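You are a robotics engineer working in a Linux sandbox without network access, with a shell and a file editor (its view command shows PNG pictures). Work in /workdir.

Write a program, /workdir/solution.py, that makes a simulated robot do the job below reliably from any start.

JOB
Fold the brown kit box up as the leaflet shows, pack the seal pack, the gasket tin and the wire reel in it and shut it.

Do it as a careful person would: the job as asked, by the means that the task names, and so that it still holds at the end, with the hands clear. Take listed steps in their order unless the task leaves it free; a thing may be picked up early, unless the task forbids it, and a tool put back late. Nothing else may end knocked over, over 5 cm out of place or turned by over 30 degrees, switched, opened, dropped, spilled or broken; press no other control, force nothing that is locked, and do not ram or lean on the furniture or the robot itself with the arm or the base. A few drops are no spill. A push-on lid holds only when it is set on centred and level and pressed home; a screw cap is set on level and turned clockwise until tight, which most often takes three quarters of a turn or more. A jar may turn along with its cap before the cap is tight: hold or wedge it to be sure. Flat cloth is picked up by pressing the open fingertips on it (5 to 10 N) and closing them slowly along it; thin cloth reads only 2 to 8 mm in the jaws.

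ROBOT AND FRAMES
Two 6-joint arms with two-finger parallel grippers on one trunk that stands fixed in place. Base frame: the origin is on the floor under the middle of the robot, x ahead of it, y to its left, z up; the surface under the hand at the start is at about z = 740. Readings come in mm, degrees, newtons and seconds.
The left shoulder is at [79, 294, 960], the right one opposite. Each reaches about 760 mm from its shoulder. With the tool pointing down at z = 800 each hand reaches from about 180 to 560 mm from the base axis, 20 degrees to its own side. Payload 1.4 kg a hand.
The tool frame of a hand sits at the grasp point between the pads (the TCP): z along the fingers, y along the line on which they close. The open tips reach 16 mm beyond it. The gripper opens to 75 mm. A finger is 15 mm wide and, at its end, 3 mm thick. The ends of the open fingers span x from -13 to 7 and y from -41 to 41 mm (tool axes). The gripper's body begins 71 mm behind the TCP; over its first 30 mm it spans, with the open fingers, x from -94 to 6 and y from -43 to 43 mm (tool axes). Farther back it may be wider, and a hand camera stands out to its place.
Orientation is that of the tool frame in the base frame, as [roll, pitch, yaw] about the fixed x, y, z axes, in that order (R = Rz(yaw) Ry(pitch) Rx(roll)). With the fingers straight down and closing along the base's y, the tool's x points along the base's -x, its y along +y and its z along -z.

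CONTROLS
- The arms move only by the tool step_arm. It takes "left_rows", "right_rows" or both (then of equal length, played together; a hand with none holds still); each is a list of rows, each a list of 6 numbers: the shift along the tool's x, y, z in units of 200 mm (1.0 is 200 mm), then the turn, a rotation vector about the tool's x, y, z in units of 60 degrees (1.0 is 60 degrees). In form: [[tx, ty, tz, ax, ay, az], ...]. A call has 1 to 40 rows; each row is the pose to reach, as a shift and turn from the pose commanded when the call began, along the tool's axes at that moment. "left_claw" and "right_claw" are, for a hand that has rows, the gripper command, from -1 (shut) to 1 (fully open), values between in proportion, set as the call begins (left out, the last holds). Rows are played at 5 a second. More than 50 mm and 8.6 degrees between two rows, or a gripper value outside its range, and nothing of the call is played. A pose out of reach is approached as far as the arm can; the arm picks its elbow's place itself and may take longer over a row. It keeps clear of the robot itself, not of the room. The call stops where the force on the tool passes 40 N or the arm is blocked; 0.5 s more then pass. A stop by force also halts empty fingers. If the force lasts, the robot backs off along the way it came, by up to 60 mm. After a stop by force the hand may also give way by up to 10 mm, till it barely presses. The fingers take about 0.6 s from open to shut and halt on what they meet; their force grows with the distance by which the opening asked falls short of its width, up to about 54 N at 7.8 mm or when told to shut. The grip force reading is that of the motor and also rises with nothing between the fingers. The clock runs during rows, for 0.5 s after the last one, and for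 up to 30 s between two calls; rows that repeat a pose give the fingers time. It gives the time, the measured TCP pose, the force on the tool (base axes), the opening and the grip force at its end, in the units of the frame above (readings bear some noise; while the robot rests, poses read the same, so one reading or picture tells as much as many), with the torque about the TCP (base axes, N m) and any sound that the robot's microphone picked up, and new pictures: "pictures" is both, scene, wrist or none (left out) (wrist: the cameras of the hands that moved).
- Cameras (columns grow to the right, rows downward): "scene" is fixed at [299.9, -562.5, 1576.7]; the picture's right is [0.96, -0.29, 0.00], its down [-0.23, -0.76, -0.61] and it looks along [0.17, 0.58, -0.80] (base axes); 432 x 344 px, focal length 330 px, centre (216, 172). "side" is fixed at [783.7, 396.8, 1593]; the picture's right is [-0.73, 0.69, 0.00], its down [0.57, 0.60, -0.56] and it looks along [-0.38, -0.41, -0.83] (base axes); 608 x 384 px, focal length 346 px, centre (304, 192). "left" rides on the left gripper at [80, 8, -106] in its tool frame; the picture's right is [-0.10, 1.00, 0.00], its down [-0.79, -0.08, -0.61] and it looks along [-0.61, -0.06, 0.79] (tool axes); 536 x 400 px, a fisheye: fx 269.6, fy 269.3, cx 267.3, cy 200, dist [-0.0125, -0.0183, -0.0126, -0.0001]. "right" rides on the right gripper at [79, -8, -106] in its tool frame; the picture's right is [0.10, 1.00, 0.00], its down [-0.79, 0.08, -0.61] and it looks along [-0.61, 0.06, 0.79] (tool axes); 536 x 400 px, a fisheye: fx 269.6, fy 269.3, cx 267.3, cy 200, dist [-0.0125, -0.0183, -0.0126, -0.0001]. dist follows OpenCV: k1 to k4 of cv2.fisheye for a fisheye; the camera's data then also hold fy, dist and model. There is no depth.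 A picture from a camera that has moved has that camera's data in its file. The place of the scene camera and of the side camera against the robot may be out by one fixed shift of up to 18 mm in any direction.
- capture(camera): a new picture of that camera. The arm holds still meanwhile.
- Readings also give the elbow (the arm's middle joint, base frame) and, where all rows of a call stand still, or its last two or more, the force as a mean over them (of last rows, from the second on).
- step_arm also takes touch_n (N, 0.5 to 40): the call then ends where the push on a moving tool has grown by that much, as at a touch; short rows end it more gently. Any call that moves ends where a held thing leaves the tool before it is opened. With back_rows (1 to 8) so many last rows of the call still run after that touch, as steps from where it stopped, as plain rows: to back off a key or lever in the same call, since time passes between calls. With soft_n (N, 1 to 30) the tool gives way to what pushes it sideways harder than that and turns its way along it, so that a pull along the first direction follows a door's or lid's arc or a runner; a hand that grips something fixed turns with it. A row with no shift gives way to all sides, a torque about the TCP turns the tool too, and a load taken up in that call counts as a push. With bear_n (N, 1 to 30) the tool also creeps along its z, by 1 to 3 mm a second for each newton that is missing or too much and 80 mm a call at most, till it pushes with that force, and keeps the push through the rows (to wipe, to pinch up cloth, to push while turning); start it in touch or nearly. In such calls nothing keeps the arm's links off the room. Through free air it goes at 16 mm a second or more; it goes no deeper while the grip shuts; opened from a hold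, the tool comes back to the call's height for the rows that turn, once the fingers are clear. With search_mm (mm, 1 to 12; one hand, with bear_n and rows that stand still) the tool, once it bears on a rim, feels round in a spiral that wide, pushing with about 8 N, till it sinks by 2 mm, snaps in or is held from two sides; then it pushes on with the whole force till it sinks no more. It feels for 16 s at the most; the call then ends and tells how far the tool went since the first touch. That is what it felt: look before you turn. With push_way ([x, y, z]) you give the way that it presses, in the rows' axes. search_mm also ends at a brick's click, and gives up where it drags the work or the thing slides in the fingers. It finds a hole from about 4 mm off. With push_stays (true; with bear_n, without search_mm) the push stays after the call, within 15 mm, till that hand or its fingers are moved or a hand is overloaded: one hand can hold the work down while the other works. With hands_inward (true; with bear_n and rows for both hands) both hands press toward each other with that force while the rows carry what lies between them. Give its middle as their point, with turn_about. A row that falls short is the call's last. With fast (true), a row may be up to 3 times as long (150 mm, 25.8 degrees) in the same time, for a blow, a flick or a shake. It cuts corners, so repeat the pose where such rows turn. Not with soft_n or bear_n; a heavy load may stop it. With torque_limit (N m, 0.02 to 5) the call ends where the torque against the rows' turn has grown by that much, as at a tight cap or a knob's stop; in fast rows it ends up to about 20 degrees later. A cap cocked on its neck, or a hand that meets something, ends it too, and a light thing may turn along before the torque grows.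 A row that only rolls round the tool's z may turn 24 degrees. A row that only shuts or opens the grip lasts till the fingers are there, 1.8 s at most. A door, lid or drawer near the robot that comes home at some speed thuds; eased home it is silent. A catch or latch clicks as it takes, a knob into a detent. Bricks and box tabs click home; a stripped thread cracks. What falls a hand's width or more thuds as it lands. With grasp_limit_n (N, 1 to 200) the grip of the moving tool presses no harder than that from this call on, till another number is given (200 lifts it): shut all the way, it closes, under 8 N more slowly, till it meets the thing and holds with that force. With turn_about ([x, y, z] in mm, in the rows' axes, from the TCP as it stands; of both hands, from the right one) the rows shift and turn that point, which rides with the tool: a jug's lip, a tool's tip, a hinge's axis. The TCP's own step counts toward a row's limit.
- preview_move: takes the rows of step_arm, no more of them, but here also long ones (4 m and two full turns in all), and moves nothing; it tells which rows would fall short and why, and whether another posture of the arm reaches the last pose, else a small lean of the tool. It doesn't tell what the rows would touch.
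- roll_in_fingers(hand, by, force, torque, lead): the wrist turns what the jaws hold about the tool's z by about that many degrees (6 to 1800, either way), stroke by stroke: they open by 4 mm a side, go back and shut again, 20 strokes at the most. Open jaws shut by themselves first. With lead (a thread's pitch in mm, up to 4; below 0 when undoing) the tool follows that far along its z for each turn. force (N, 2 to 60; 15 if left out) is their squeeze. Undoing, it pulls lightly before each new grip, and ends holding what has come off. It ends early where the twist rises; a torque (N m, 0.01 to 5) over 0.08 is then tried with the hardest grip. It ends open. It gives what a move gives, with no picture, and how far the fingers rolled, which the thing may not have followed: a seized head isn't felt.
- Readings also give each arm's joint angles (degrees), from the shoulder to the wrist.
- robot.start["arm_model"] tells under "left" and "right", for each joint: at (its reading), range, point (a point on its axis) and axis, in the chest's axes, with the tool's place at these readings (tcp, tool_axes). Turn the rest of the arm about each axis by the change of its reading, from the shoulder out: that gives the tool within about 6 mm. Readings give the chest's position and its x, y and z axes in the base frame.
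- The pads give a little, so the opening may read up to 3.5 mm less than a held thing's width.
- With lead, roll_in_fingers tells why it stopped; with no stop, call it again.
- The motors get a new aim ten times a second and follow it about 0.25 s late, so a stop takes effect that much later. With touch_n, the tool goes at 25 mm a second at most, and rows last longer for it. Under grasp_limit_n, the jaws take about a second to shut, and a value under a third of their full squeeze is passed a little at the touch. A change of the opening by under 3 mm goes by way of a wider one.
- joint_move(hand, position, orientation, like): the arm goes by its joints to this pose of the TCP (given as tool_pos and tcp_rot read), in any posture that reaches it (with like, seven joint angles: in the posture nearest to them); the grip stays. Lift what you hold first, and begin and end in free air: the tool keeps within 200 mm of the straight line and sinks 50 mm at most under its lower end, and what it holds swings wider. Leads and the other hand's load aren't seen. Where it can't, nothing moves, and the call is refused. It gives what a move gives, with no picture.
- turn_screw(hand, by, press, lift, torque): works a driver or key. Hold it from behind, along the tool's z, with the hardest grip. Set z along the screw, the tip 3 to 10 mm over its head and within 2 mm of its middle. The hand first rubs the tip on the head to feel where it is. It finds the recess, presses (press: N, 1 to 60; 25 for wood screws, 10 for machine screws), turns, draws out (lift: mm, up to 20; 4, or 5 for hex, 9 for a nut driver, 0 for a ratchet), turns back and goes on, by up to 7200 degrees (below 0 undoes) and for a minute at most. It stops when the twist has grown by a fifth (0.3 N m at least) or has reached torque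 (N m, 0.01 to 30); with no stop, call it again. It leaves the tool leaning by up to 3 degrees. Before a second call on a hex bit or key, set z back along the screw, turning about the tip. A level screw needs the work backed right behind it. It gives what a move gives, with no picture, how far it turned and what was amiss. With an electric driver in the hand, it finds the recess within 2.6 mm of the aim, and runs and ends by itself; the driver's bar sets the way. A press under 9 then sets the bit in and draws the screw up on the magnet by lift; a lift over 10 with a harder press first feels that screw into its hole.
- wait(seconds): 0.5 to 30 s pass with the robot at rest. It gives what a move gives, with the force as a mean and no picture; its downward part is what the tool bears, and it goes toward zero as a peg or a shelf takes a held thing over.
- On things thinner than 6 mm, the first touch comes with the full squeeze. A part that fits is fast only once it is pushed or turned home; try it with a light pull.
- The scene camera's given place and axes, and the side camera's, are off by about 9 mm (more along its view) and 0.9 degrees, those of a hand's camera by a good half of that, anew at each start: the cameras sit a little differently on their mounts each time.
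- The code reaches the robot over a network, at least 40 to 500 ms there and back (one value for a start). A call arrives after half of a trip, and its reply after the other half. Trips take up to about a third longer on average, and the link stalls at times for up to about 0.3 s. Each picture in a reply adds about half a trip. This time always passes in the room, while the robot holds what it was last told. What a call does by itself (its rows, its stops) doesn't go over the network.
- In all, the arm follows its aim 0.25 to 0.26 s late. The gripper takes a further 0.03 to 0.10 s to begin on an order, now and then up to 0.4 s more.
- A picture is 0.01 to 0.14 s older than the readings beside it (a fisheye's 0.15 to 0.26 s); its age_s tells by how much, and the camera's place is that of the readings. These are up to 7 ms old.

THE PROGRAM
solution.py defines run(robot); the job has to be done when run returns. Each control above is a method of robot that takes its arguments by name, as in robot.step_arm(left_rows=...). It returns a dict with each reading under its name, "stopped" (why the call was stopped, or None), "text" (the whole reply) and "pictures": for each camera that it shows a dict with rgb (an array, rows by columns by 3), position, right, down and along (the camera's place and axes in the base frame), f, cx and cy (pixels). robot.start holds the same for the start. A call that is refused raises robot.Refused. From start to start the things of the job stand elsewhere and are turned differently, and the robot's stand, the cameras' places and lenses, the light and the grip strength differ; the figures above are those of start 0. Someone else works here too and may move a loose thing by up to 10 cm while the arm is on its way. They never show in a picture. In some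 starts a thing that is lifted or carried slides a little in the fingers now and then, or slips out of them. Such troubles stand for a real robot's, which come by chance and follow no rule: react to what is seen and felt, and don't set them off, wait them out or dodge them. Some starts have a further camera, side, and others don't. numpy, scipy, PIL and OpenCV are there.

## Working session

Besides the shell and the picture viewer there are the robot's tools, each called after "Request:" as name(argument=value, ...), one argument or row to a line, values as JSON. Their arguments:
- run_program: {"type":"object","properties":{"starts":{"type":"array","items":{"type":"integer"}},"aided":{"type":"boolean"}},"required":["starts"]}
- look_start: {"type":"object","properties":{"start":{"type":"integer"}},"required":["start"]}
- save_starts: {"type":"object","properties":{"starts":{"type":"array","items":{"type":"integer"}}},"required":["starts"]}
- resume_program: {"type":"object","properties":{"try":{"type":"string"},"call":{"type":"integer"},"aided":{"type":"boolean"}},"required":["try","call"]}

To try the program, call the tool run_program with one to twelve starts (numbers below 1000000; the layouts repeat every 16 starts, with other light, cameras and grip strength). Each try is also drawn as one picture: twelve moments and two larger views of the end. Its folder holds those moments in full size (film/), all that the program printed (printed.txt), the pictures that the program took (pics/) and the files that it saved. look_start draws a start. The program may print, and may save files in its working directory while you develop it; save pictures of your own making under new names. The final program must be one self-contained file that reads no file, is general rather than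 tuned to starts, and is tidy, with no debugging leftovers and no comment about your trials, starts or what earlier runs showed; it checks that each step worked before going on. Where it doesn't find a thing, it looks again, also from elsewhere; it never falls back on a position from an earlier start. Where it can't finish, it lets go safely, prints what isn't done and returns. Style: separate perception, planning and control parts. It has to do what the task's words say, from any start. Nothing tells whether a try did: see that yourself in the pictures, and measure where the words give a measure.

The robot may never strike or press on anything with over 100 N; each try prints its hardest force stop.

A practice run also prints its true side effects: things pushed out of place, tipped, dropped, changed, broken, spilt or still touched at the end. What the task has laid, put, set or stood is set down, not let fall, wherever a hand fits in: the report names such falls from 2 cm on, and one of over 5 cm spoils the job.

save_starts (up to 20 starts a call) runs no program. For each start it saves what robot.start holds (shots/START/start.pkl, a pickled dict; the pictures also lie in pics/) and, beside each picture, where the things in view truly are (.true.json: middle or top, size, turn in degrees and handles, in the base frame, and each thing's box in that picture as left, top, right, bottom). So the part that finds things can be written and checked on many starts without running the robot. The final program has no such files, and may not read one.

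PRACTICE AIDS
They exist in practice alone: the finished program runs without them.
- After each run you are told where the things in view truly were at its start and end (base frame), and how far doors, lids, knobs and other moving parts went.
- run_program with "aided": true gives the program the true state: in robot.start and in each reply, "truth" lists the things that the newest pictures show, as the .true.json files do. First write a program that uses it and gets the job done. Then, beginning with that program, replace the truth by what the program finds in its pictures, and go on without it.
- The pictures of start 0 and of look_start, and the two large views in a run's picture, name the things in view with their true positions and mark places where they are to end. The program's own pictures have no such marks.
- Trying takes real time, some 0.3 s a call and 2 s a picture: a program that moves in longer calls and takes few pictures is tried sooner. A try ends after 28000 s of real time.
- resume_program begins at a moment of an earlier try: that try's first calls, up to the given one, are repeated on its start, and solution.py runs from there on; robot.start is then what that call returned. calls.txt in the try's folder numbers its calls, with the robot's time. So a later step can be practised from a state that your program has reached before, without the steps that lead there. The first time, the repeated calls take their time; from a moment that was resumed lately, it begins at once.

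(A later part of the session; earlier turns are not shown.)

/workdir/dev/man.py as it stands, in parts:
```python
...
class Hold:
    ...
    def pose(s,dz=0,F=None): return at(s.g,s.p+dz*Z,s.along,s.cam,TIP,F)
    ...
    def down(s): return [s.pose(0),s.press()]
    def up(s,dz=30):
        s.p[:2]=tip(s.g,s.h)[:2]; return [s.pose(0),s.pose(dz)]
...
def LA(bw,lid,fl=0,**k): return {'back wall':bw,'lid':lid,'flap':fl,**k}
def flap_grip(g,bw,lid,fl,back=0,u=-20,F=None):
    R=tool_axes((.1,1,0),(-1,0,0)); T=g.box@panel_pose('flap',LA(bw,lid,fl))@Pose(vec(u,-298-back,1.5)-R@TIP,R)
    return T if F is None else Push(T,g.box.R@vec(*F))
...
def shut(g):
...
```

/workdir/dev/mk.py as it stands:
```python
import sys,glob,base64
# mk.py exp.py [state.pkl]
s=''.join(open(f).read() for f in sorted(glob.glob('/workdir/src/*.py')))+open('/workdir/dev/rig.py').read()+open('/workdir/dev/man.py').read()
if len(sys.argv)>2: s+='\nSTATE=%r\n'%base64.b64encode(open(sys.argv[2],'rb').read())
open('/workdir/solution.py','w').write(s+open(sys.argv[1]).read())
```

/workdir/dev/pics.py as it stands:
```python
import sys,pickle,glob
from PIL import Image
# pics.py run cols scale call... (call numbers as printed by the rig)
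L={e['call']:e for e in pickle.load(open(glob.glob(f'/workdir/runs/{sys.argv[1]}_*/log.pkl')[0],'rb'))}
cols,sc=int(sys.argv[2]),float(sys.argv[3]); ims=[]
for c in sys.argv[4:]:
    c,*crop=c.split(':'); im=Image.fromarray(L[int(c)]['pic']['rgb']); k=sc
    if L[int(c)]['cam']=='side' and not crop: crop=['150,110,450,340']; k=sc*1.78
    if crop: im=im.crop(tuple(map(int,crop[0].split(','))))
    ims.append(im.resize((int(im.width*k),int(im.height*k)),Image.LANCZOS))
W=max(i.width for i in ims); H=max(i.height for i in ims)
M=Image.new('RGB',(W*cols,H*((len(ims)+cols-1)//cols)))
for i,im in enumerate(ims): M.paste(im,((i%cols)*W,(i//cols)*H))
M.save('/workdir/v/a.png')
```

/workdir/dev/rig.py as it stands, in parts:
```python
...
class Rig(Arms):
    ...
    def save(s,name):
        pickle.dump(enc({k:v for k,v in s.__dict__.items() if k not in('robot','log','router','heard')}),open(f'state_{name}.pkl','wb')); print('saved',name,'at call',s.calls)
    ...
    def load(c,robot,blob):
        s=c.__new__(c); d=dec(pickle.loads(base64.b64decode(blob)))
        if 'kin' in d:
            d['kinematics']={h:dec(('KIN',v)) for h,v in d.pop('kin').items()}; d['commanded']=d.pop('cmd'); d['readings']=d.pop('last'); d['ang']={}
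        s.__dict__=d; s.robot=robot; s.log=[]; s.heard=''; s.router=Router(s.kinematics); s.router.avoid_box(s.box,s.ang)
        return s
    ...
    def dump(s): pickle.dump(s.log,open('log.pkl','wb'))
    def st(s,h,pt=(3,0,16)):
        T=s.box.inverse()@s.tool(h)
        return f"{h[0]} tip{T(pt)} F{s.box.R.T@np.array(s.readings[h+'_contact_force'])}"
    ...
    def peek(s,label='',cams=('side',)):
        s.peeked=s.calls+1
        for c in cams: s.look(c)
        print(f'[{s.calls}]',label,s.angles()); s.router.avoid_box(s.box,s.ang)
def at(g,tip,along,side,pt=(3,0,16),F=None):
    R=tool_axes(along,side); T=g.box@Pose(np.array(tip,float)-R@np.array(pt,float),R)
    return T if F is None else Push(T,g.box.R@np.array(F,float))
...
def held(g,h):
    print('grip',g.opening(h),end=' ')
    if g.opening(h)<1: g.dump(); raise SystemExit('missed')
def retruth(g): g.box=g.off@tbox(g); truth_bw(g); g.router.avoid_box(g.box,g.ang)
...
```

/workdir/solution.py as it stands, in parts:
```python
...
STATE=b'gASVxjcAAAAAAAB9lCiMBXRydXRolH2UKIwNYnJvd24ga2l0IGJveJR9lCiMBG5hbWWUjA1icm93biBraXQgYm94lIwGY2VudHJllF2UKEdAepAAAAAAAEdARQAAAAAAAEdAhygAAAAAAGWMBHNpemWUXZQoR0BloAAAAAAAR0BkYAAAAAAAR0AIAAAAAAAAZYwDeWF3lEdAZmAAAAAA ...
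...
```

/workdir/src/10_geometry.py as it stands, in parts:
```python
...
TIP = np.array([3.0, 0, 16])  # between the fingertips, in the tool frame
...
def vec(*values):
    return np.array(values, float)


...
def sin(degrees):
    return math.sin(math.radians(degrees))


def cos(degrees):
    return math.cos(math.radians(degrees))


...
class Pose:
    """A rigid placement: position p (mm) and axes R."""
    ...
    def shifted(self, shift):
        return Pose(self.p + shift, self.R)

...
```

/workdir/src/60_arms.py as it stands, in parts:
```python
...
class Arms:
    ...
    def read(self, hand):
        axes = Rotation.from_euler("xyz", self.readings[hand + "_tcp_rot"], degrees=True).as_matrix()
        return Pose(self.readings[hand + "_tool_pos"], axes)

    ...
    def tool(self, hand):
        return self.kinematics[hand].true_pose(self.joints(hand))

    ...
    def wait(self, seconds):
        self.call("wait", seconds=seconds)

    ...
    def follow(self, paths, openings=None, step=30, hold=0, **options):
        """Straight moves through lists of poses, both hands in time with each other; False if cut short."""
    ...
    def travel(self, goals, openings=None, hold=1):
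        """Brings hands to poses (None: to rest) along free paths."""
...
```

Request:
resume_program(
  try="043_start12",
  call=370,
  aided=true,
)

```text
start 12: the program ran to its end; ended at 743 s after 96 calls; force stops 0; side effects: kit box lid is still touched; kit box front is still touched; picture: runs/047_start12/film.png
truly, at the start (base frame, mm): brown kit box middle [424.0, 27.0, 741.0], turned -175.0 degrees; seal pack middle [353.0, 302.0, 750.0], turned 137.0 degrees; brown kit box inside top [425.0, 25.0, 743.0], turned -175.0 degrees; gasket tin middle [560.0, 323.0, 749.0], turned 17.0 degrees; wire reel middle [328.0, -395.0, 749.0], turned -145.0 degrees; brown kit box right back ear middle [322.0, -88.0, 741.0], turned to 0.0 degrees (shut 90.0, open 0.0); brown kit box right side middle [314.0, 18.0, 741.0], turned to 0.0 degrees (shut 90.0, open 0.0); diaphragm middle [370.0, 575.0, 751.0], turned -90.0 degrees; brown kit box right lid wing middle [341.0, -191.0, 741.0], turned to 0.0 degrees (shut 90.0, open 0.0); scrap tray middle [430.0, 435.0, 752.0], turned -90.0 degrees; brown kit box back wall middle [433.0, -79.0, 741.0], turned to -0.0 degrees (shut 90.0, open 0.0); ring nut middle [325.0, 670.0, 748.0], turned -90.0 degrees; brown kit box right front ear middle [305.0, 125.0, 741.0], turned to -0.0 degrees (shut 90.0, open 0.0); brown kit box lid middle [441.0, -180.0, 741.0], turned to 0.0 degrees (shut 90.0, open 0.0); brown kit box front wall middle [416.0, 133.0, 741.0], turned to -0.0 degrees (shut 90.0, open 0.0); torn diaphragm middle [500.0, 575.0, 751.0], turned -90.0 degrees
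truly, at the end (base frame, mm): brown kit box middle [425.0, 52.0, 748.0], turned 179.0 degrees; seal pack middle [353.0, 302.0, 750.0], turned 137.0 degrees; brown kit box inside top [425.0, 50.0, 750.0], turned 179.0 degrees; gasket tin middle [560.0, 323.0, 749.0], turned 17.0 degrees; wire reel middle [328.0, -395.0, 749.0], turned -145.0 degrees; brown kit box front wall middle [427.0, 135.0, 766.0], turned to 89.5 degrees (shut 90.0, open 0.0); brown kit box inner wall middle [427.0, 128.0, 768.0], turned to 95.7 degrees (shut 90.0, open 0.0); brown kit box wall top middle [427.0, 134.0, 791.0], turned to 83.4 degrees (shut 90.0, open 0.0); brown kit box lid middle [424.0, 9.0, 867.0], turned to 39.1 degrees (shut 90.0, open 0.0); brown kit box right front ear middle [370.0, 133.0, 766.0], turned to 89.6 degrees (shut 90.0, open 0.0); brown kit box back wall middle [423.0, -32.0, 780.0], turned to 80.2 degrees (shut 90.0, open 0.0); brown kit box left back ear middle [482.0, -25.0, 779.0], turned to 92.1 degrees (shut 90.0, open 0.0); brown kit box right back ear middle [365.0, -22.0, 779.0], turned to 91.9 degrees (shut 90.0, open 0.0); brown kit box left lid wing middle [509.0, 24.0, 859.0], turned to 80.9 degrees (shut 90.0, open 0.0); brown kit box right lid wing middle [343.0, 28.0, 859.0], turned to 91.0 degrees (shut 90.0, open 0.0); brown kit box left side middle [511.0, 51.0, 773.0], turned to 90.8 degrees (shut 90.0, open 0.0)
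truly, parts that move: brown kit box right back ear turns from 90 (shut) to 0 (open) degrees: 0 at the start, 0 to 111.7 on the way, 91.9 at the end; brown kit box right side turns from 90 (shut) to 0 (open) degrees: 0 at the start, 0 to 91.2 on the way, 91.1 at the end; brown kit box right lid wing turns from 90 (shut) to 0 (open) degrees: 0 at the start, 0 to 91.2 on the way, 91 at the end; brown kit box back wall turns from 90 (shut) to 0 (open) degrees: -0 at the start, -0 to 91.4 on the way, 80.2 at the end; brown kit box right front ear turns from 90 (shut) to 0 (open) degrees: -0 at the start, -0 to 89.6 on the way, 89.6 at the end; brown kit box lid turns from 90 (shut) to 0 (open) degrees: 0 at the start, 0 to 63.1 on the way, 39.1 at the end; brown kit box front wall turns from 90 (shut) to 0 (open) degrees: -0 at the start, -0 to 89.5 on the way, 89.5 at the end; brown kit box inner wall turns from 90 (shut) to 0 (open) degrees: 95.7 at the start, 95.7 to 95.7 on the way, 95.7 at the end
[373]  BW=12 box425,42,-1
grip 1.9 r tip[ -42.5 -276.3   12. ] F[-1.3 -2.5  0.5] [379] top FL=135 box425,42,-1
[384] free LID=8 FL=78 box425,42,-1
r tip[ -1.2 -48.5 174.2] F[-1.4 -1.   0.6] [389] up LID=63 FL=73 box425,42,-1
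[392] rest LID=28 box425,42,-1
21.0
[397]  BW=16 LID=21 box425,42,-1
15.7 21.2
  # 399 ['right hand out of reach, approached as far as the arm can: row 3 (row 3: joint 5 at its end (1 is at the shoulder); short by 7.0 mm and 0.0 degrees)']
[401] in  box425,42,-1
51.6 [403] 52 LID=25 FL=93 box425,42,-1
41.7 [405] 42 LID=28 FL=114 box425,42,-1
29.9 [407] 30 LID=33 FL=136 box425,42,-1
10.7 [409] 13 LID=30 FL=168 box425,43,-1
[414] free LID=21 FL=96 box425,43,-1
saved a at call 414
[416]   box425,44,-1
[418]   box425,44,-1
saved b at call 418
[420]  BW=17 LID=22 box426,51,-1
r tip[   2.1 -147.6   40.1] F[ 0.7 -1.3  0.2] [423] -150 BW=35 LID=37 box426,51,-1
r tip[   0.6 -116.2   41.7] F[-1.2 -1.5  1.4] [426] -118 BW=47 LID=61 box426,51,-1
r tip[  1.2 -97.1  49.6] F[-0.  -3.6  2.9] [429] -100 BW=73 LID=34 box426,51,-1
r tip[ -0.4 -82.   39.2] F[-0.1 -5.7  2.6] [432] -83 nBE=91 BW=90 LID=31 box426,51,-1
saved c at call 432
r tip[ -0.3 -83.3  35. ] F[ 0.1 -5.7  3.9] [435] 62 LID=40 box426,51,-1
r tip[ -1.  -87.   37.6] F[ 0.1 -9.6  6.7] [438] 54 nBE=94 fBE=94 box426,51,-1
r tip[ -1.8 -90.2  41.1] F[ -0.9 -12.6   8. ] [441] 46 nBE=101 fBE=101 fW=86 box426,51,-1
r tip[ -2.1 -93.7  45.4] F[ -2.  -13.9  11.6] [444] 38 nBE=109 fBE=109 fW=86 box426,51,-1
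r tip[ -2.1 -96.8  50.6] F[ -4.8 -13.1  12.8] [447] 30 nBE=111 fBE=111 BW=91 box426,51,-1
r tip[ -2.5 -98.8  55.6] F[ -4.3 -16.   14.6] [450] 23 fW=84 box426,52,-1
[454] press fW=81 box426,52,-1
[457] off nBE=92 fBE=92 BW=80 LID=39 box425,52,-1 t6
[460] wait  box425,52,-1 t5
[463] wait  box425,52,-1 t5
[466] wait  box425,52,-1 t5
```

```bash
cd /workdir
cat > dev/e.py <<'E'
def run(robot):
    g=Rig.load(robot,STATE); retruth(g); g.ang.update(LA(16,21))
    g.follow({'right':[g.tool('right').shifted(vec(0,-40,30))]})
    T=lambda u,z,F=None: at(g,(u,-25,z),(.1,.5,-1),(-1,0,0),TIP,F)
    g.travel({'right':T(50,90)},{'right':0}); g.follow({'right':[T(50,41)]})
    for u in (66,72,78,84,90,96):
        g.follow({'right':[T(u,41,(1,0,0))]},step=5); print(g.st('right'),end=' '); g.peek(u)
        if g.ang['far side']<80: break
    g.follow({'right':[T(50,41),T(50,60)]}); g.peek('free'); retruth(g)
    g.follow({'right':[T(-60,60),T(-60,41)]})
    for u in (-80,-85,-90,-95,-100,-106):
        g.follow({'right':[T(u,41,(-1,0,0))]},step=5); print(g.st('right'),end=' '); g.peek(u)
        if g.ang['near side']<82: break
    g.follow({'right':[T(-50,41),T(-50,100)]}); g.peek('free'); retruth(g)
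    g.travel({'right':at(g,(0,-330,100),(.15,sin(72),-cos(72)),(-1,0,0))})
    H=Hold(g,'left',(0,30),(.08,-.45,-1),(-1,0,0),16)
    g.follow({'left':H.up(70)},step=12); g.peek(); retruth(g)
    H=Hold(g,'left',(0,86),(.08,-.55,-1),(-1,0,0),14); H.p[2]=0
    g.follow({'left':[H.pose(70).shifted(10*Y),H.pose(10).shifted(5*Y)]+H.down()},step=15); g.peek(); retruth(g); g.save('b')
    shut(g)
    g.dump()
E
python3 dev/mk.py dev/e.py runs/047_start12/state_a.pkl
```

```text
(no output)
```

Request:
resume_program(
  try="047_start12",
  call=414,
  aided=true,
)

```text
start 12: the program ran to its end; ended at 784 s after 85 calls; force stops 0; side effects: kit box front is still touched; kit box lid is still touched; picture: runs/048_start12/film.png
truly, at the start (base frame, mm): brown kit box middle [424.0, 27.0, 741.0], turned -175.0 degrees; seal pack middle [353.0, 302.0, 750.0], turned 137.0 degrees; brown kit box inside top [425.0, 25.0, 743.0], turned -175.0 degrees; gasket tin middle [560.0, 323.0, 749.0], turned 17.0 degrees; wire reel middle [328.0, -395.0, 749.0], turned -145.0 degrees; brown kit box right back ear middle [322.0, -88.0, 741.0], turned to 0.0 degrees (shut 90.0, open 0.0); brown kit box right side middle [314.0, 18.0, 741.0], turned to 0.0 degrees (shut 90.0, open 0.0); diaphragm middle [370.0, 575.0, 751.0], turned -90.0 degrees; brown kit box right lid wing middle [341.0, -191.0, 741.0], turned to 0.0 degrees (shut 90.0, open 0.0); scrap tray middle [430.0, 435.0, 752.0], turned -90.0 degrees; brown kit box back wall middle [433.0, -79.0, 741.0], turned to -0.0 degrees (shut 90.0, open 0.0); ring nut middle [325.0, 670.0, 748.0], turned -90.0 degrees; brown kit box right front ear middle [305.0, 125.0, 741.0], turned to -0.0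 degrees (shut 90.0, open 0.0); brown kit box lid middle [441.0, -180.0, 741.0], turned to 0.0 degrees (shut 90.0, open 0.0); brown kit box front wall middle [416.0, 133.0, 741.0], turned to -0.0 degrees (shut 90.0, open 0.0); torn diaphragm middle [500.0, 575.0, 751.0], turned -90.0 degrees
truly, at the end (base frame, mm): brown kit box middle [423.0, 49.0, 741.0], turned 178.0 degrees; seal pack middle [353.0, 302.0, 750.0], turned 137.0 degrees; brown kit box inside top [423.0, 47.0, 743.0], turned 178.0 degrees; gasket tin middle [560.0, 323.0, 749.0], turned 17.0 degrees; wire reel middle [328.0, -395.0, 749.0], turned -145.0 degrees; brown kit box front wall middle [426.0, 130.0, 766.0], turned to 89.4 degrees (shut 90.0, open 0.0); brown kit box inner wall middle [426.0, 123.0, 767.0], turned to 95.7 degrees (shut 90.0, open 0.0); brown kit box lid middle [421.0, 0.0, 847.0], turned to 57.5 degrees (shut 90.0, open 0.0); brown kit box wall top middle [426.0, 127.0, 791.0], turned to 83.4 degrees (shut 90.0, open 0.0); brown kit box right front ear middle [369.0, 129.0, 766.0], turned to 89.6 degrees (shut 90.0, open 0.0); brown kit box back wall middle [419.0, -41.0, 765.0], turned to 71.7 degrees (shut 90.0, open 0.0); brown kit box left lid wing middle [504.0, 13.0, 838.0], turned to 87.7 degrees (shut 90.0, open 0.0); brown kit box right lid wing middle [340.0, 20.0, 838.0], turned to 91.0 degrees (shut 90.0, open 0.0); brown kit box left back ear middle [479.0, -33.0, 766.0], turned to 88.4 degrees (shut 90.0, open 0.0); brown kit box right back ear middle [361.0, -28.0, 766.0], turned to 89.0 degrees (shut 90.0, open 0.0); brown kit box lid flap middle [424.0, 62.0, 892.0], turned to 96.6 degrees (shut 90.0, open 0.0)
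truly, parts that move: brown kit box right back ear turns from 90 (shut) to 0 (open) degrees: 0 at the start, 0 to 91.2 on the way, 89 at the end; brown kit box right side turns from 90 (shut) to 0 (open) degrees: 0 at the start, 0 to 91.2 on the way, 88.9 at the end; brown kit box right lid wing turns from 90 (shut) to 0 (open) degrees: 0 at the start, 0 to 91.2 on the way, 91 at the end; brown kit box back wall turns from 90 (shut) to 0 (open) degrees: -0 at the start, -0 to 90.5 on the way, 71.7 at the end; brown kit box right front ear turns from 90 (shut) to 0 (open) degrees: -0 at the start, -0 to 89.6 on the way, 89.6 at the end; brown kit box lid turns from 90 (shut) to 0 (open) degrees: 0 at the start, 0 to 92.1 on the way, 57.5 at the end; brown kit box front wall turns from 90 (shut) to 0 (open) degrees: -0 at the start, -0 to 89.5 on the way, 89.4 at the end; brown kit box inner wall turns from 90 (shut) to 0 (open) degrees: 95.7 at the start, 95.7 to 95.7 on the way, 95.7 at the end
r tip[ 72.3 -22.1  47.7] F[-3.6 -1.8  0.2] [419] 66 LID=20 box425,43,-1
r tip[ 72.7 -21.9  48.1] F[-3.6 -0.8  0.2] [421] 72  box425,43,-1
r tip[ 73.1 -22.   48.3] F[-2.9 -0.2  1.1] [423] 78  box425,43,-1
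r tip[ 75.3 -22.1  48.4] F[-3.6 -1.2  0.4] [425] 84 fS=89 box425,43,-1
r tip[ 76.  -22.3  48.4] F[-5.3 -1.4  1.5] [427] 90  box425,43,-1
r tip[ 76.1 -22.5  48.5] F[-5.2 -1.2  2. ] [429] 96  box425,43,-1
[431] free  box425,43,-1
r tip[-81.7 -24.8  38.7] F[ 4.   1.4 -1.4] [434] -80  box425,43,-1
r tip[-81.7 -24.7  39. ] F[ 4.4  1.5 -2.4] [436] -85  box425,43,-1
r tip[-82.5 -24.8  39. ] F[ 2.8  0.2 -1. ] [438] -90  box425,43,-1
r tip[-83.6 -24.9  38.9] F[ 3.6 -0.1 -0.9] [440] -95 nS=89 box425,43,-1
r tip[-83.8 -24.6  39. ] F[ 4.1 -0.6 -1.6] [442] -100  box425,43,-1
r tip[-83.9 -24.5  39.5] F[ 5.4  1.  -2.4] [444] -106  box425,43,-1
[446] free  box425,43,-1
[449]   box425,43,-1
[451]   box425,43,-1
saved b at call 451
[453]  BW=17 LID=23 box425,49,-1
r tip[   1.7 -148.6   39.9] F[-0.2 -1.4  0.2] [456] -150 BW=34 LID=39 box425,49,-1
r tip[   0.9 -116.3   40. ] F[-0.7 -2.3  2.7] [459] -118 BW=48 LID=60 box425,49,-1
r tip[  1.3 -97.4  48.2] F[ 0.5 -3.6  4.2] [462] -100 BW=73 LID=37 box425,49,-1
r tip[  1.  -82.3  39.6] F[-1.8 -7.3  4.3] [465] -83 nBE=91 BW=90 LID=31 box425,49,-1
saved c at call 465
r tip[  1.3 -82.7  33.9] F[ 0.6 -3.4  2.3] [468] 62 LID=46 box425,49,-1
r tip[  0.5 -82.3  31.5] F[-0.9 -3.7  2.3] [471] 54 LID=63 box425,49,-1
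r tip[ -0.1 -82.   30.7] F[ 0.7 -3.1  0.3] [474] 46 LID=74 box425,49,-1
r tip[ -0.5 -81.4  31.1] F[-2.  -4.8  2.6] [477] 38 LID=82 box425,49,-1
r tip[ -1.  -81.4  33.5] F[-2.3 -3.9  1.9] [480] 30 LID=87 box425,49,-1
r tip[ -1.3 -81.2  35.6] F[-2.9 -5.5  3.8] [483] 23 LID=90 box425,49,-1
[487] press LID=92 box425,49,-1
[490] off nBE=89 fBE=88 BW=72 LID=58 box423,49,-2
[493] wait  box423,49,-2
[496] wait  box423,49,-2
[499] wait  box423,49,-2
```

```bash
cd /workdir; python3 dev/pics.py 048 3 0.9 479 486 489 480 487 490
```

```text
(no output)
```

View /workdir/v/a.png

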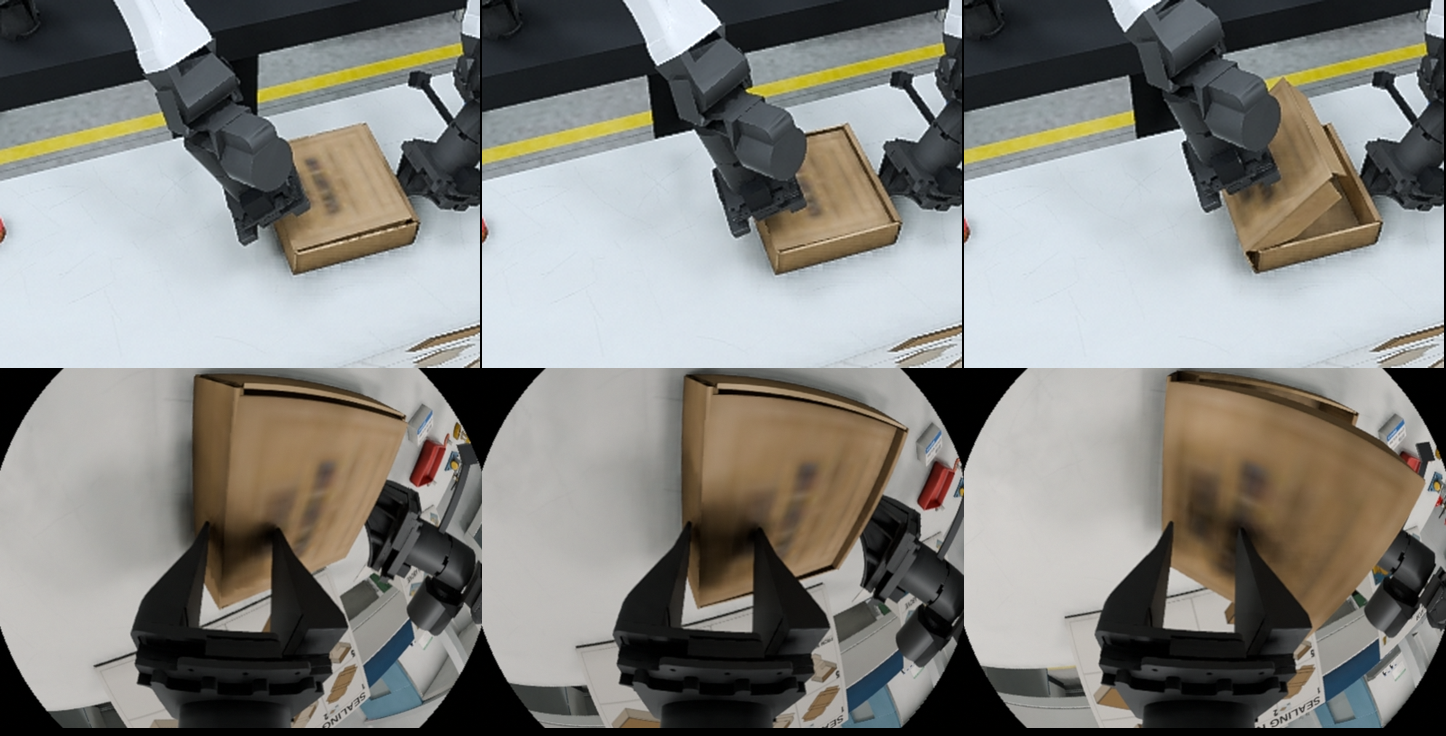

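```bash
cd /workdir; cat >> dev/man.py <<'E'
def ease_sides(g):
    T=lambda u,z,F=None: at(g,(u,-25,z),(.1,.5,-1),(-1,0,0),TIP,F)
    g.travel({'right':T(50,90)},{'right':0}); g.follow({'right':[T(50,38),T(72,38,(1,0,0)),T(76,38,(4,0,0))]},step=10,hold=3)
    g.follow({'right':[T(50,41),T(-60,41),T(-82,38,(-1,0,0)),T(-84,38,(-4,0,0))]},step=10,hold=3)
    g.follow({'right':[T(-50,41),T(-50,100)]}); g.peek('free'); retruth(g)
def fold_flap2(g,top=115):
    P=lambda *a,**k: flap_grip(g,*a,u=-44,**k); h='right'; b,l=g.ang['back wall'],g.ang['lid']
    g.travel({h:P(b,l,0,45)},{h:45}); g.follow({h:[P(b,l,0)]},step=15); g.follow({h:[P(b,l,0)]},{h:0},hold=3); held(g,h)
    g.follow({h:[P(b,l,25),P(10,16,55),P(8,14,80),P(8,14,top),P(8,14,85),P(10,18,60)]},step=20); print(g.st(h),end=' ')
    g.follow({h:[P(10,18,60)]},{h:30},hold=1); g.follow({h:[P(10,18,60,50)]}); g.peek('free',('side','right'))
def back_wall_up(g):
    h='right'; cams=('side','right')
    P=lambda v,z,t,w,F=None: at(g,(0,v,z),(.15,sin(t),-cos(t)),(-1,0,0),(3,-w/2,16),F and (0,)+F)
    g.travel({h:P(-300,45,76,0)},{h:0}); g.follow({h:[P(-280,26,76,0),P(-200,24,76,0)]}); g.peek()
    for v,z,F in ((-150,24,(1,0)),(-124,26,(2,0)),(-102,30,(3.5,0)),(-83,33,(5,-1))):
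        g.follow({h:[P(v,z,74,0,F)]},step=10); print(g.st(h),end=' '); g.peek(v,cams); retruth(g)
    w=42
    g.follow({h:[P(-83,33,70,w,(5,-2))]},{h:w},step=8); g.peek('open',cams)
    for t in (62,54,50):
        g.follow({h:[P(-83,33,t,w,(5,-4))]},step=8); print(g.st(h,(3,-w/2,16)),end=' '); g.peek(t,cams)
    g.wait(5)
def tuck(g):
    w=42; cams=('side','left')
    P=lambda t,F,v=-84: at(g,(0,v,32),(.15,sin(t),-cos(t)),(-1,0,0),(3,-w/2,16),(0,)+F)
    L=lambda v,z,ww,F=None,t=65: at(g,(0,v,z),(.15,-sin(t),-cos(t)),(-1,0,0),(3,ww/2,16),F and (0,)+F)
    st=lambda ww: print(g.st('left',(3,-ww/2,16)),g.st('right',(3,-w/2,16)),end=' ')
    g.follow({'right':[P(50,(0,-3.5))]},step=8); g.peek('relax',cams)
    H=Hold(g,'left',(0,86),(.08,-.55,-1),(-1,0,0),14); H.p[2]=0
    g.follow({'left':[H.pose(0),H.pose(10).shifted(15*Y),L(140,34,0)]},step=15); g.peek('left away',cams)
    g.follow({'left':[L(135,34,63)]},{'left':63},hold=2); g.peek('ready',cams)
    for v,ww,f,t in ((114,63,.5,50),(104,57,2,50),(94,50,3.5,49),(83,44,6,48),(83,34,6,43),(83,24,6,38)):
        g.follow({'left':[L(v,34,ww,(-f,0))],'right':[P(t,(f+1,-3.5))]},{'left':ww},step=4); st(ww); g.peek(v,cams)
    g.save('d')
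    g.follow({'left':[L(83,34,24,(-3,0))],'right':[P(28,(4,-7))]},step=5); g.peek('down',cams)
    g.follow({'left':[L(83,34,24,(-3,0))],'right':[P(20,(4,-9))]},step=5); g.wait(5); g.peek('down',cams)
    g.follow({'left':[L(100,40,24),L(130,60,24)],'right':[P(20,(0,-7)),P(20,(0,-7))]},step=10); g.peek('left off',cams)
    g.follow({'right':[P(20,(0,0),-87),P(20,(0,0),-92).shifted(30*Z),P(20,(0,0),-120).shifted(90*Z)]},step=10); g.peek('off',cams)
    g.wait(20); g.peek('wait',cams+('right',))
E
cat > dev/e.py <<'E'
def run(robot):
    g=Rig.load(robot,STATE); g.follow({'right':[g.tool('right')@Pose((0,0,-50))]}); g.peek('',('side','right')); retruth(g); g.ang.update(LA(12.4,21.7))
    fold_flap2(g); retruth(g); ease_sides(g); g.save('a')
    g.travel({'right':None})
    H=Hold(g,'left',(0,30),(.08,-.45,-1),(-1,0,0),16)
    g.follow({'left':H.up(70)},step=12); g.peek('',('side','scene')); retruth(g)
    H=Hold(g,'left',(0,86),(.08,-.55,-1),(-1,0,0),14); H.p[2]=0
    g.follow({'left':[H.pose(70).shifted(10*Y),H.pose(10).shifted(5*Y)]+H.down()},step=15); g.peek(); retruth(g); g.save('b')
    back_wall_up(g); g.save('c')
    if g.ang['lid']>55: tuck(g)
    g.dump()
E
python3 dev/mk.py dev/e.py runs/043_start12/state_a.pkl
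```

```text
(no output)
```

Request:
resume_program(
  try="043_start12",
  call=370,
  aided=true,
)

```text
start 12: the program ran to its end; ended at 676 s after 50 calls; force stops 0; side effects: kit box front is still touched; kit box back is still touched; picture: runs/049_start12/film.png
truly, at the start (base frame, mm): brown kit box middle [424.0, 27.0, 741.0], turned -175.0 degrees; seal pack middle [353.0, 302.0, 750.0], turned 137.0 degrees; brown kit box inside top [425.0, 25.0, 743.0], turned -175.0 degrees; gasket tin middle [560.0, 323.0, 749.0], turned 17.0 degrees; wire reel middle [328.0, -395.0, 749.0], turned -145.0 degrees; brown kit box right back ear middle [322.0, -88.0, 741.0], turned to 0.0 degrees (shut 90.0, open 0.0); brown kit box right side middle [314.0, 18.0, 741.0], turned to 0.0 degrees (shut 90.0, open 0.0); diaphragm middle [370.0, 575.0, 751.0], turned -90.0 degrees; brown kit box right lid wing middle [341.0, -191.0, 741.0], turned to 0.0 degrees (shut 90.0, open 0.0); scrap tray middle [430.0, 435.0, 752.0], turned -90.0 degrees; brown kit box back wall middle [433.0, -79.0, 741.0], turned to -0.0 degrees (shut 90.0, open 0.0); ring nut middle [325.0, 670.0, 748.0], turned -90.0 degrees; brown kit box right front ear middle [305.0, 125.0, 741.0], turned to -0.0 degrees (shut 90.0, open 0.0); brown kit box lid middle [441.0, -180.0, 741.0], turned to 0.0 degrees (shut 90.0, open 0.0); brown kit box front wall middle [416.0, 133.0, 741.0], turned to -0.0 degrees (shut 90.0, open 0.0); torn diaphragm middle [500.0, 575.0, 751.0], turned -90.0 degrees
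truly, at the end (base frame, mm): brown kit box middle [428.0, 48.0, 742.0], turned -180.0 degrees; seal pack middle [353.0, 302.0, 750.0], turned 137.0 degrees; brown kit box inside top [428.0, 47.0, 743.0], turned -180.0 degrees; gasket tin middle [560.0, 323.0, 749.0], turned 17.0 degrees; wire reel middle [328.0, -395.0, 749.0], turned -145.0 degrees; brown kit box front wall middle [428.0, 130.0, 766.0], turned to 89.4 degrees (shut 90.0, open 0.0); brown kit box inner wall middle [428.0, 123.0, 767.0], turned to 95.7 degrees (shut 90.0, open 0.0); brown kit box back wall middle [428.0, -33.0, 766.0], turned to 90.9 degrees (shut 90.0, open 0.0); brown kit box wall top middle [428.0, 127.0, 791.0], turned to 83.4 degrees (shut 90.0, open 0.0); brown kit box right front ear middle [370.0, 127.0, 767.0], turned to 89.6 degrees (shut 90.0, open 0.0); brown kit box right back ear middle [368.0, -24.0, 767.0], turned to 101.8 degrees (shut 90.0, open 0.0); brown kit box left back ear middle [488.0, -24.0, 767.0], turned to 101.8 degrees (shut 90.0, open 0.0); brown kit box lid middle [428.0, 4.0, 858.0], turned to 27.1 degrees (shut 90.0, open 0.0); brown kit box left side middle [515.0, 49.0, 766.0], turned to 88.8 degrees (shut 90.0, open 0.0); brown kit box right side middle [341.0, 48.0, 766.0], turned to 88.8 degrees (shut 90.0, open 0.0); brown kit box right lid wing middle [346.0, 22.0, 852.0], turned to 91.1 degrees (shut 90.0, open 0.0)
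truly, parts that move: brown kit box right back ear turns from 90 (shut) to 0 (open) degrees: 0 at the start, 0 to 101.8 on the way, 101.8 at the end; brown kit box right side turns from 90 (shut) to 0 (open) degrees: 0 at the start, 0 to 91.2 on the way, 88.8 at the end; brown kit box right lid wing turns from 90 (shut) to 0 (open) degrees: 0 at the start, 0 to 91.2 on the way, 91.1 at the end; brown kit box back wall turns from 90 (shut) to 0 (open) degrees: -0 at the start, -0 to 90.9 on the way, 90.9 at the end; brown kit box right front ear turns from 90 (shut) to 0 (open) degrees: -0 at the start, -0 to 89.6 on the way, 89.6 at the end; brown kit box lid turns from 90 (shut) to 0 (open) degrees: 0 at the start, 0 to 31.8 on the way, 27.1 at the end; brown kit box front wall turns from 90 (shut) to 0 (open) degrees: -0 at the start, -0 to 89.5 on the way, 89.4 at the end; brown kit box inner wall turns from 90 (shut) to 0 (open) degrees: 95.7 at the start, 95.7 to 95.7 on the way, 95.7 at the end
[373]  BW=12 box425,42,-1
grip 2.0 r tip[ -41.8 -266.3   96.4] F[ 1.1  0.  -0.6] [381] free BW=6 FL=52 box425,42,-1
[386] free nS=89 fS=89 LID=22 box426,42,0
saved a at call 386
[390]   box426,43,-1
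[392]   box426,43,-1
saved b at call 392
[395]   box426,43,-1
r tip[  -1.6 -148.7   23.8] F[-0.1 -1.3 -0.2] [398] -150 BW=14 LID=24 box426,48,-1
r tip[   0.9 -124.8   29.6] F[-0.3 -3.3  0.8] [401] -124 BW=31 LID=22 box426,48,-1 t1
r tip[   1.9 -105.    43.5] F[-0.9 -5.4  3.4] [404] -102 BW=63 box427,48,-1
r tip[ -1.1 -82.6  38.6] F[-1.2 -6.1  3. ] [407] -83 nBE=91 BW=90 LID=27 box426,48,-1
[410] open  box427,50,-1 t13
r tip[  0.4 -94.6  26.4] F[  0.6 -11.4   3.1] [413] 62 nBE=93 fBE=93 box428,49,0 t9
r tip[   0.4 -104.8   18.2] F[ -1.3 -12.2   2.2] [416] 54 nBE=96 fBE=96 box429,48,1 t4
r tip[  -0.3 -110.8   11.1] F[ 1.  -9.5  0.5] [419] 50 nBE=98 fBE=98 box428,48,0
saved c at call 420
```

```bash
cd /workdir; ls -l --time-style=full-iso runs/049_start12 | cut -c30- | head -20; ls -l --time-style=full-iso runs/049_start12/pics | cut -c40- | sed -n '2p;10p;30p;$p'; python3 - <<'E'
s=open('dev/man.py').read()
a=s.index("    g.travel({h:P(-300,45,76,0)}"); b=s.index("    for t in (62,54,50):")
s=s[:a]+"""    w=42
    g.travel({h:P(-300,45,76,0)},{h:0}); g.follow({h:[P(-280,26,76,0),P(-205,24,76,0)]}); g.follow({h:[P(-205,24,76,w)]},{h:w},step=7)
    g.follow({h:[P(v,z,t,w,F) for v,z,t,F in ((-150,26,76,(1,0)),(-122,28,75,(2,-.5)),(-101,31,74,(3.5,-1)),(-83,33,72,(5,-1.5)))]},step=10); print(g.st(h,(3,-w/2,16)),end=' '); g.peek('up')
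"""+s[b:]
s=s.replace("""        g.follow({h:[P(-83,33,t,w,(5,-4))]},step=8); print(g.st(h,(3,-w/2,16)),end=' '); g.peek(t,cams)""","""        g.follow({h:[P(-83,33,t,w,(5,-4))]},step=8); print(g.st(h,(3,-w/2,16)),end=' '); g.peek(t); retruth(g)""")
open('dev/man.py','w').write(s)
E
cat > dev/e.py <<'E'
def run(robot):
    g=Rig.load(robot,STATE); retruth(g)
    back_wall_up(g); g.save('c')
    if g.ang['lid']>55: tuck(g)
    g.dump()
E
python3 dev/mk.py dev/e.py runs/049_start12/state_b.pkl
```

```text
8399 1970-01-01 00:00:00.000000000 +0000 calls.txt
4096 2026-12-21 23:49:30.578899489 +0000 film
5199 1970-01-01 00:00:00.000000000 +0000 film.png
6737 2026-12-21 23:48:41.878897810 +0000 log.pkl
4096 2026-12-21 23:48:33.082897507 +0000 pics
 893 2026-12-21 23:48:41.798897807 +0000 printed.txt
3065 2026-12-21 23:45:54.960220898 +0000 solution.py
4252 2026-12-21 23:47:08.294894585 +0000 state_a.pkl
4278 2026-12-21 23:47:27.142895234 +0000 state_b.pkl
1787 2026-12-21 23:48:41.798897807 +0000 state_c.pkl
-01 00:00:00.000000000 +0000 428_right.json
-01 00:00:00.000000000 +0000 439_right.json
-01 00:00:00.000000000 +0000 462_side.json
-01 00:00:00.000000000 +0000 478_right.png
```

Request:
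resume_program(
  try="049_start12",
  call=392,
  aided=true,
)

```text
start 12: the program ran to its end; ended at 731 s after 56 calls; force stops 0; side effects: none; picture: runs/050_start12/film.png
truly, at the start (base frame, mm): brown kit box middle [424.0, 27.0, 741.0], turned -175.0 degrees; seal pack middle [353.0, 302.0, 750.0], turned 137.0 degrees; brown kit box inside top [425.0, 25.0, 743.0], turned -175.0 degrees; gasket tin middle [560.0, 323.0, 749.0], turned 17.0 degrees; wire reel middle [328.0, -395.0, 749.0], turned -145.0 degrees; brown kit box right back ear middle [322.0, -88.0, 741.0], turned to 0.0 degrees (shut 90.0, open 0.0); brown kit box right side middle [314.0, 18.0, 741.0], turned to 0.0 degrees (shut 90.0, open 0.0); diaphragm middle [370.0, 575.0, 751.0], turned -90.0 degrees; brown kit box right lid wing middle [341.0, -191.0, 741.0], turned to 0.0 degrees (shut 90.0, open 0.0); scrap tray middle [430.0, 435.0, 752.0], turned -90.0 degrees; brown kit box back wall middle [433.0, -79.0, 741.0], turned to -0.0 degrees (shut 90.0, open 0.0); ring nut middle [325.0, 670.0, 748.0], turned -90.0 degrees; brown kit box right front ear middle [305.0, 125.0, 741.0], turned to -0.0 degrees (shut 90.0, open 0.0); brown kit box lid middle [441.0, -180.0, 741.0], turned to 0.0 degrees (shut 90.0, open 0.0); brown kit box front wall middle [416.0, 133.0, 741.0], turned to -0.0 degrees (shut 90.0, open 0.0); torn diaphragm middle [500.0, 575.0, 751.0], turned -90.0 degrees
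truly, at the end (base frame, mm): brown kit box middle [426.0, 84.0, 741.0], turned 177.0 degrees; seal pack middle [353.0, 302.0, 750.0], turned 137.0 degrees; brown kit box inside top [426.0, 82.0, 743.0], turned 177.0 degrees; gasket tin middle [560.0, 323.0, 749.0], turned 17.0 degrees; wire reel middle [328.0, -395.0, 749.0], turned -145.0 degrees; brown kit box wall top middle [431.0, 162.0, 791.0], turned to 83.4 degrees (shut 90.0, open 0.0); brown kit box lid middle [421.0, -16.0, 856.0], turned to 47.5 degrees (shut 90.0, open 0.0); brown kit box front wall middle [431.0, 165.0, 766.0], turned to 89.4 degrees (shut 90.0, open 0.0); brown kit box inner wall middle [430.0, 158.0, 767.0], turned to 95.7 degrees (shut 90.0, open 0.0); brown kit box right front ear middle [373.0, 165.0, 767.0], turned to 89.6 degrees (shut 90.0, open 0.0); brown kit box lid flap middle [422.0, 10.0, 945.0], turned to 38.7 degrees (shut 90.0, open 0.0); brown kit box left lid wing middle [504.0, -2.0, 856.0], turned to 87.6 degrees (shut 90.0, open 0.0); brown kit box right lid wing middle [340.0, 7.0, 856.0], turned to 91.1 degrees (shut 90.0, open 0.0); brown kit box back wall middle [421.0, -13.0, 761.0], turned to 51.5 degrees (shut 90.0, open 0.0); brown kit box left back ear middle [481.0, 1.0, 766.0], turned to 88.6 degrees (shut 90.0, open 0.0); brown kit box right side middle [339.0, 88.0, 766.0], turned to 88.9 degrees (shut 90.0, open 0.0)
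truly, parts that move: brown kit box right back ear turns from 90 (shut) to 0 (open) degrees: 0 at the start, 0 to 92.1 on the way, 89.1 at the end; brown kit box right side turns from 90 (shut) to 0 (open) degrees: 0 at the start, 0 to 91.2 on the way, 88.9 at the end; brown kit box right lid wing turns from 90 (shut) to 0 (open) degrees: 0 at the start, 0 to 91.2 on the way, 91.1 at the end; brown kit box back wall turns from 90 (shut) to 0 (open) degrees: -0 at the start, -0 to 90.6 on the way, 51.5 at the end; brown kit box right front ear turns from 90 (shut) to 0 (open) degrees: -0 at the start, -0 to 89.6 on the way, 89.6 at the end; brown kit box lid turns from 90 (shut) to 0 (open) degrees: 0 at the start, 0 to 86.2 on the way, 47.5 at the end; brown kit box front wall turns from 90 (shut) to 0 (open) degrees: -0 at the start, -0 to 90.5 on the way, 89.4 at the end; brown kit box inner wall turns from 90 (shut) to 0 (open) degrees: 95.7 at the start, 95.7 to 95.7 on the way, 95.7 at the end
r tip[ -1.7 -80.8  33.6] F[ 0.8 -2.8  0.2] [397] up BW=85 LID=40 box426,48,-1
r tip[ -2.6 -78.4  30.6] F[-0.5 -0.6  1.3] [399] 62 BW=90 LID=51 box426,48,-1
r tip[ -3.5 -83.   29.6] F[ 1.2 -3.9  1. ] [401] 54 LID=65 box426,48,-1
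r tip[ -3.2 -82.2  32.1] F[ 0.2 -3.1  2.5] [403] 50 nBE=91 box426,48,-1
saved c at call 404
[407] relax  box426,48,-1
[410] left away  box426,48,-1
[413] ready  box426,48,-1
l tip[-0.4 90.3 87.7] F[-0.5  1.8 -0.5] r tip[ -2.7 -83.4  31.6] F[-0.5 -3.1  4.8] [416] 114 FL=60 box426,48,-1
l tip[-1.7 79.8 85.3] F[-0.5  0.1 -0.9] r tip[ -2.9 -81.8  32.4] F[ 0.  -1.8  4.1] [419] 104 LID=64 FL=55 box426,50,-1
l tip[-3.2 69.4 81.7] F[-1.1  2.   0.2] r tip[ -3.7 -77.9  33.8] F[-1.3 -1.6  3. ] [422] 94 LID=62 FL=53 box425,54,-1
l tip[-0.4 67.3 76.5] F[-0.2  8.1  0.4] r tip[ -3.6 -77.7  34.3] F[ 0.6 -5.7  2.2] [425] 83 nBE=92 LID=63 box426,53,-2
l tip[-0.3 70.2 67.1] F[-0.9  5.7  0.5] r tip[ -3.8 -78.6  35.8] F[-1.5 -8.4  5.1] [428] 83 LID=67 box426,51,-2
l tip[ 0.5 73.6 57.9] F[-1.7  6.3  1.6] r tip[ -3.3 -78.9  37.2] F[-0.8 -6.5  5.2] [431] 83 LID=70 box427,51,-2
saved d at call 431
[434] down LID=71 box427,51,-2
[438] down  box427,51,-2
[441] left off LID=86 FL=32 box427,51,-2
[444] off nBE=89 fBE=89 BW=52 LID=48 FL=39 box426,84,-3
[448] wait  box426,84,-3
```

```bash
cd /workdir; python3 dev/pics.py 050 4 0.75 413 416 419 422 412 415 418 421 425 431 438 441
```

```text
(no output)
```

View /workdir/v/a.png

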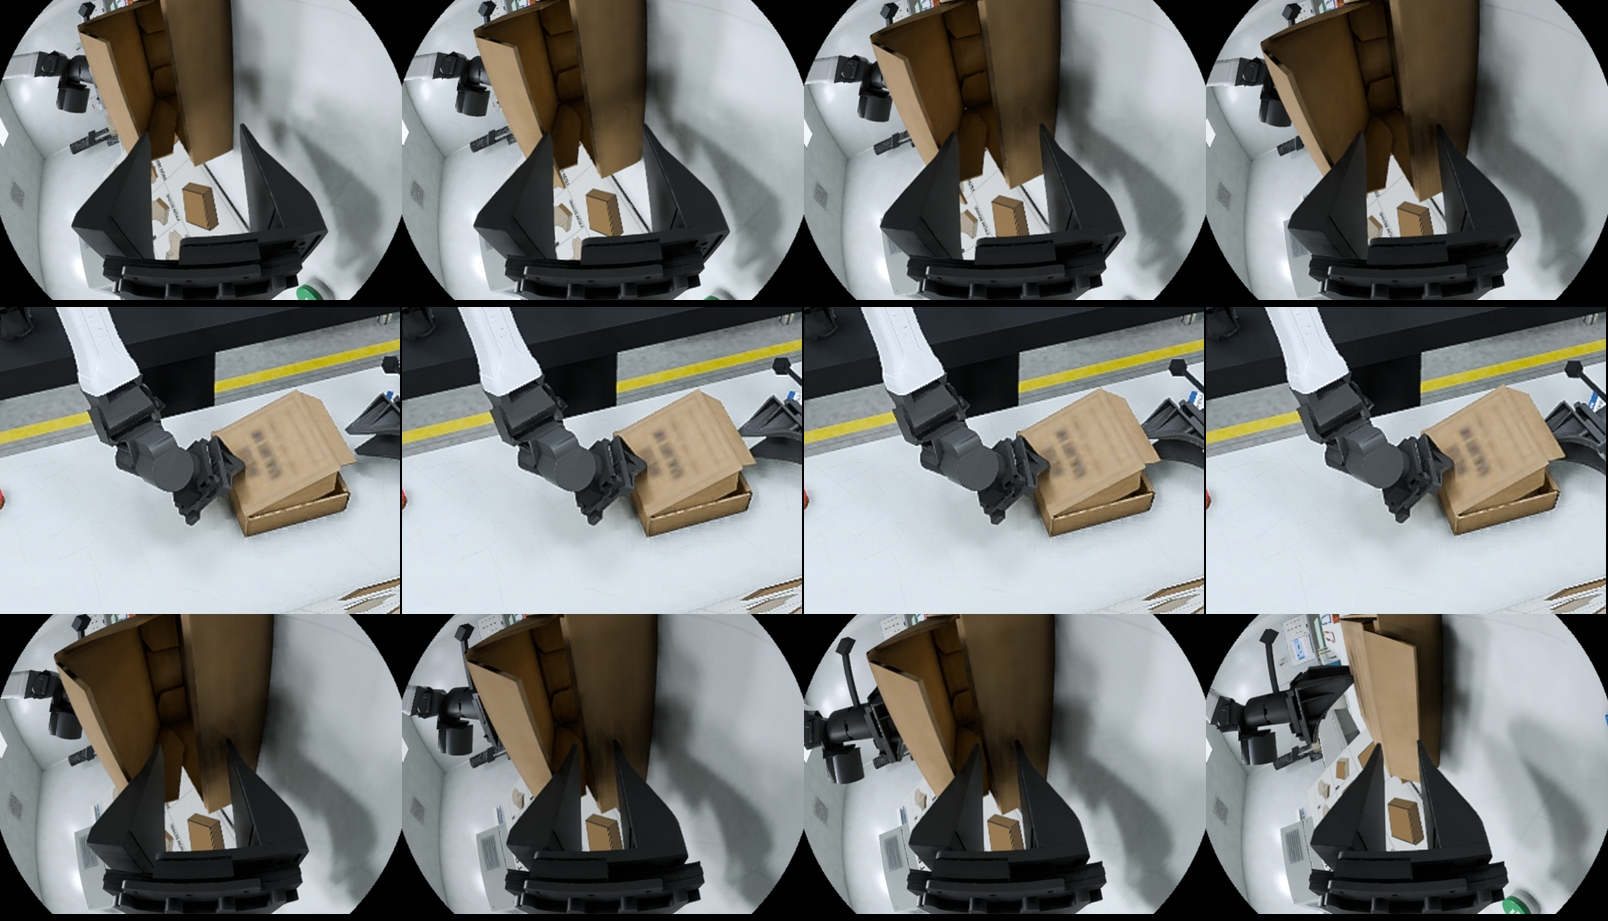

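```bash
cd /workdir; python3 - <<'E'
s=open('dev/man.py').read()
a=s.index("    g.follow({'right':[P(50,(0,-3.5))]},step=8); g.peek('relax',cams)"); b=s.index("    g.save('d')")
s=s[:a]+"""    g.follow({'right':[P(50,(0,-3.5))]},step=8)
    H=Hold(g,'left',(0,86),(.08,-.55,-1),(-1,0,0),14); H.p[2]=0
    g.follow({'left':[H.pose(0),H.pose(10).shifted(15*Y),L(140,64,0)]},step=25)
    g.follow({'left':[L(140,64,63),L(140,64,63),L(110,64,63)]},{'left':63},step=15,hold=1); g.peek('ready',cams)
    for v,z,ww,f,t in ((110,31,63,.5,48),(100,32,55,3.5,47),(91,33,48,4.5,46),(83,34,42,6,45),(83,34,34,6,42),(83,34,24,6,38)):
        g.follow({'left':[L(v,z,ww,(-f,0))],'right':[P(t,(f,-3.5))]},{'left':ww},step=6); st(ww); g.peek(v,('left',))
"""+s[b:]
s=s.replace("g.follow({'left':[L(83,34,24,(-3,0))],'right':[P(28,(4,-7))]},step=5); g.peek('down',cams)","g.follow({'left':[L(88,34,24,(-1,0))],'right':[P(28,(1,-7))]},step=5); g.peek('down',cams)")
s=s.replace("g.follow({'left':[L(83,34,24,(-3,0))],'right':[P(20,(4,-9))]},step=5); g.wait(5); g.peek('down',cams)","g.follow({'left':[L(88,34,24,(-1,0))],'right':[P(20,(1,-9))]},step=5); g.wait(3); g.peek('down',cams)")
s=s.replace("g.wait(20); g.peek('wait',cams+('right',))","g.wait(10); g.peek('wait',cams+('right',))")
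open('dev/man.py','w').write(s)
E
cat > dev/e.py <<'E'
def run(robot):
    g=Rig.load(robot,STATE); retruth(g)
    tuck(g)
    g.dump()
E
python3 dev/mk.py dev/e.py runs/050_start12/state_c.pkl
```

```text
(no output)
```

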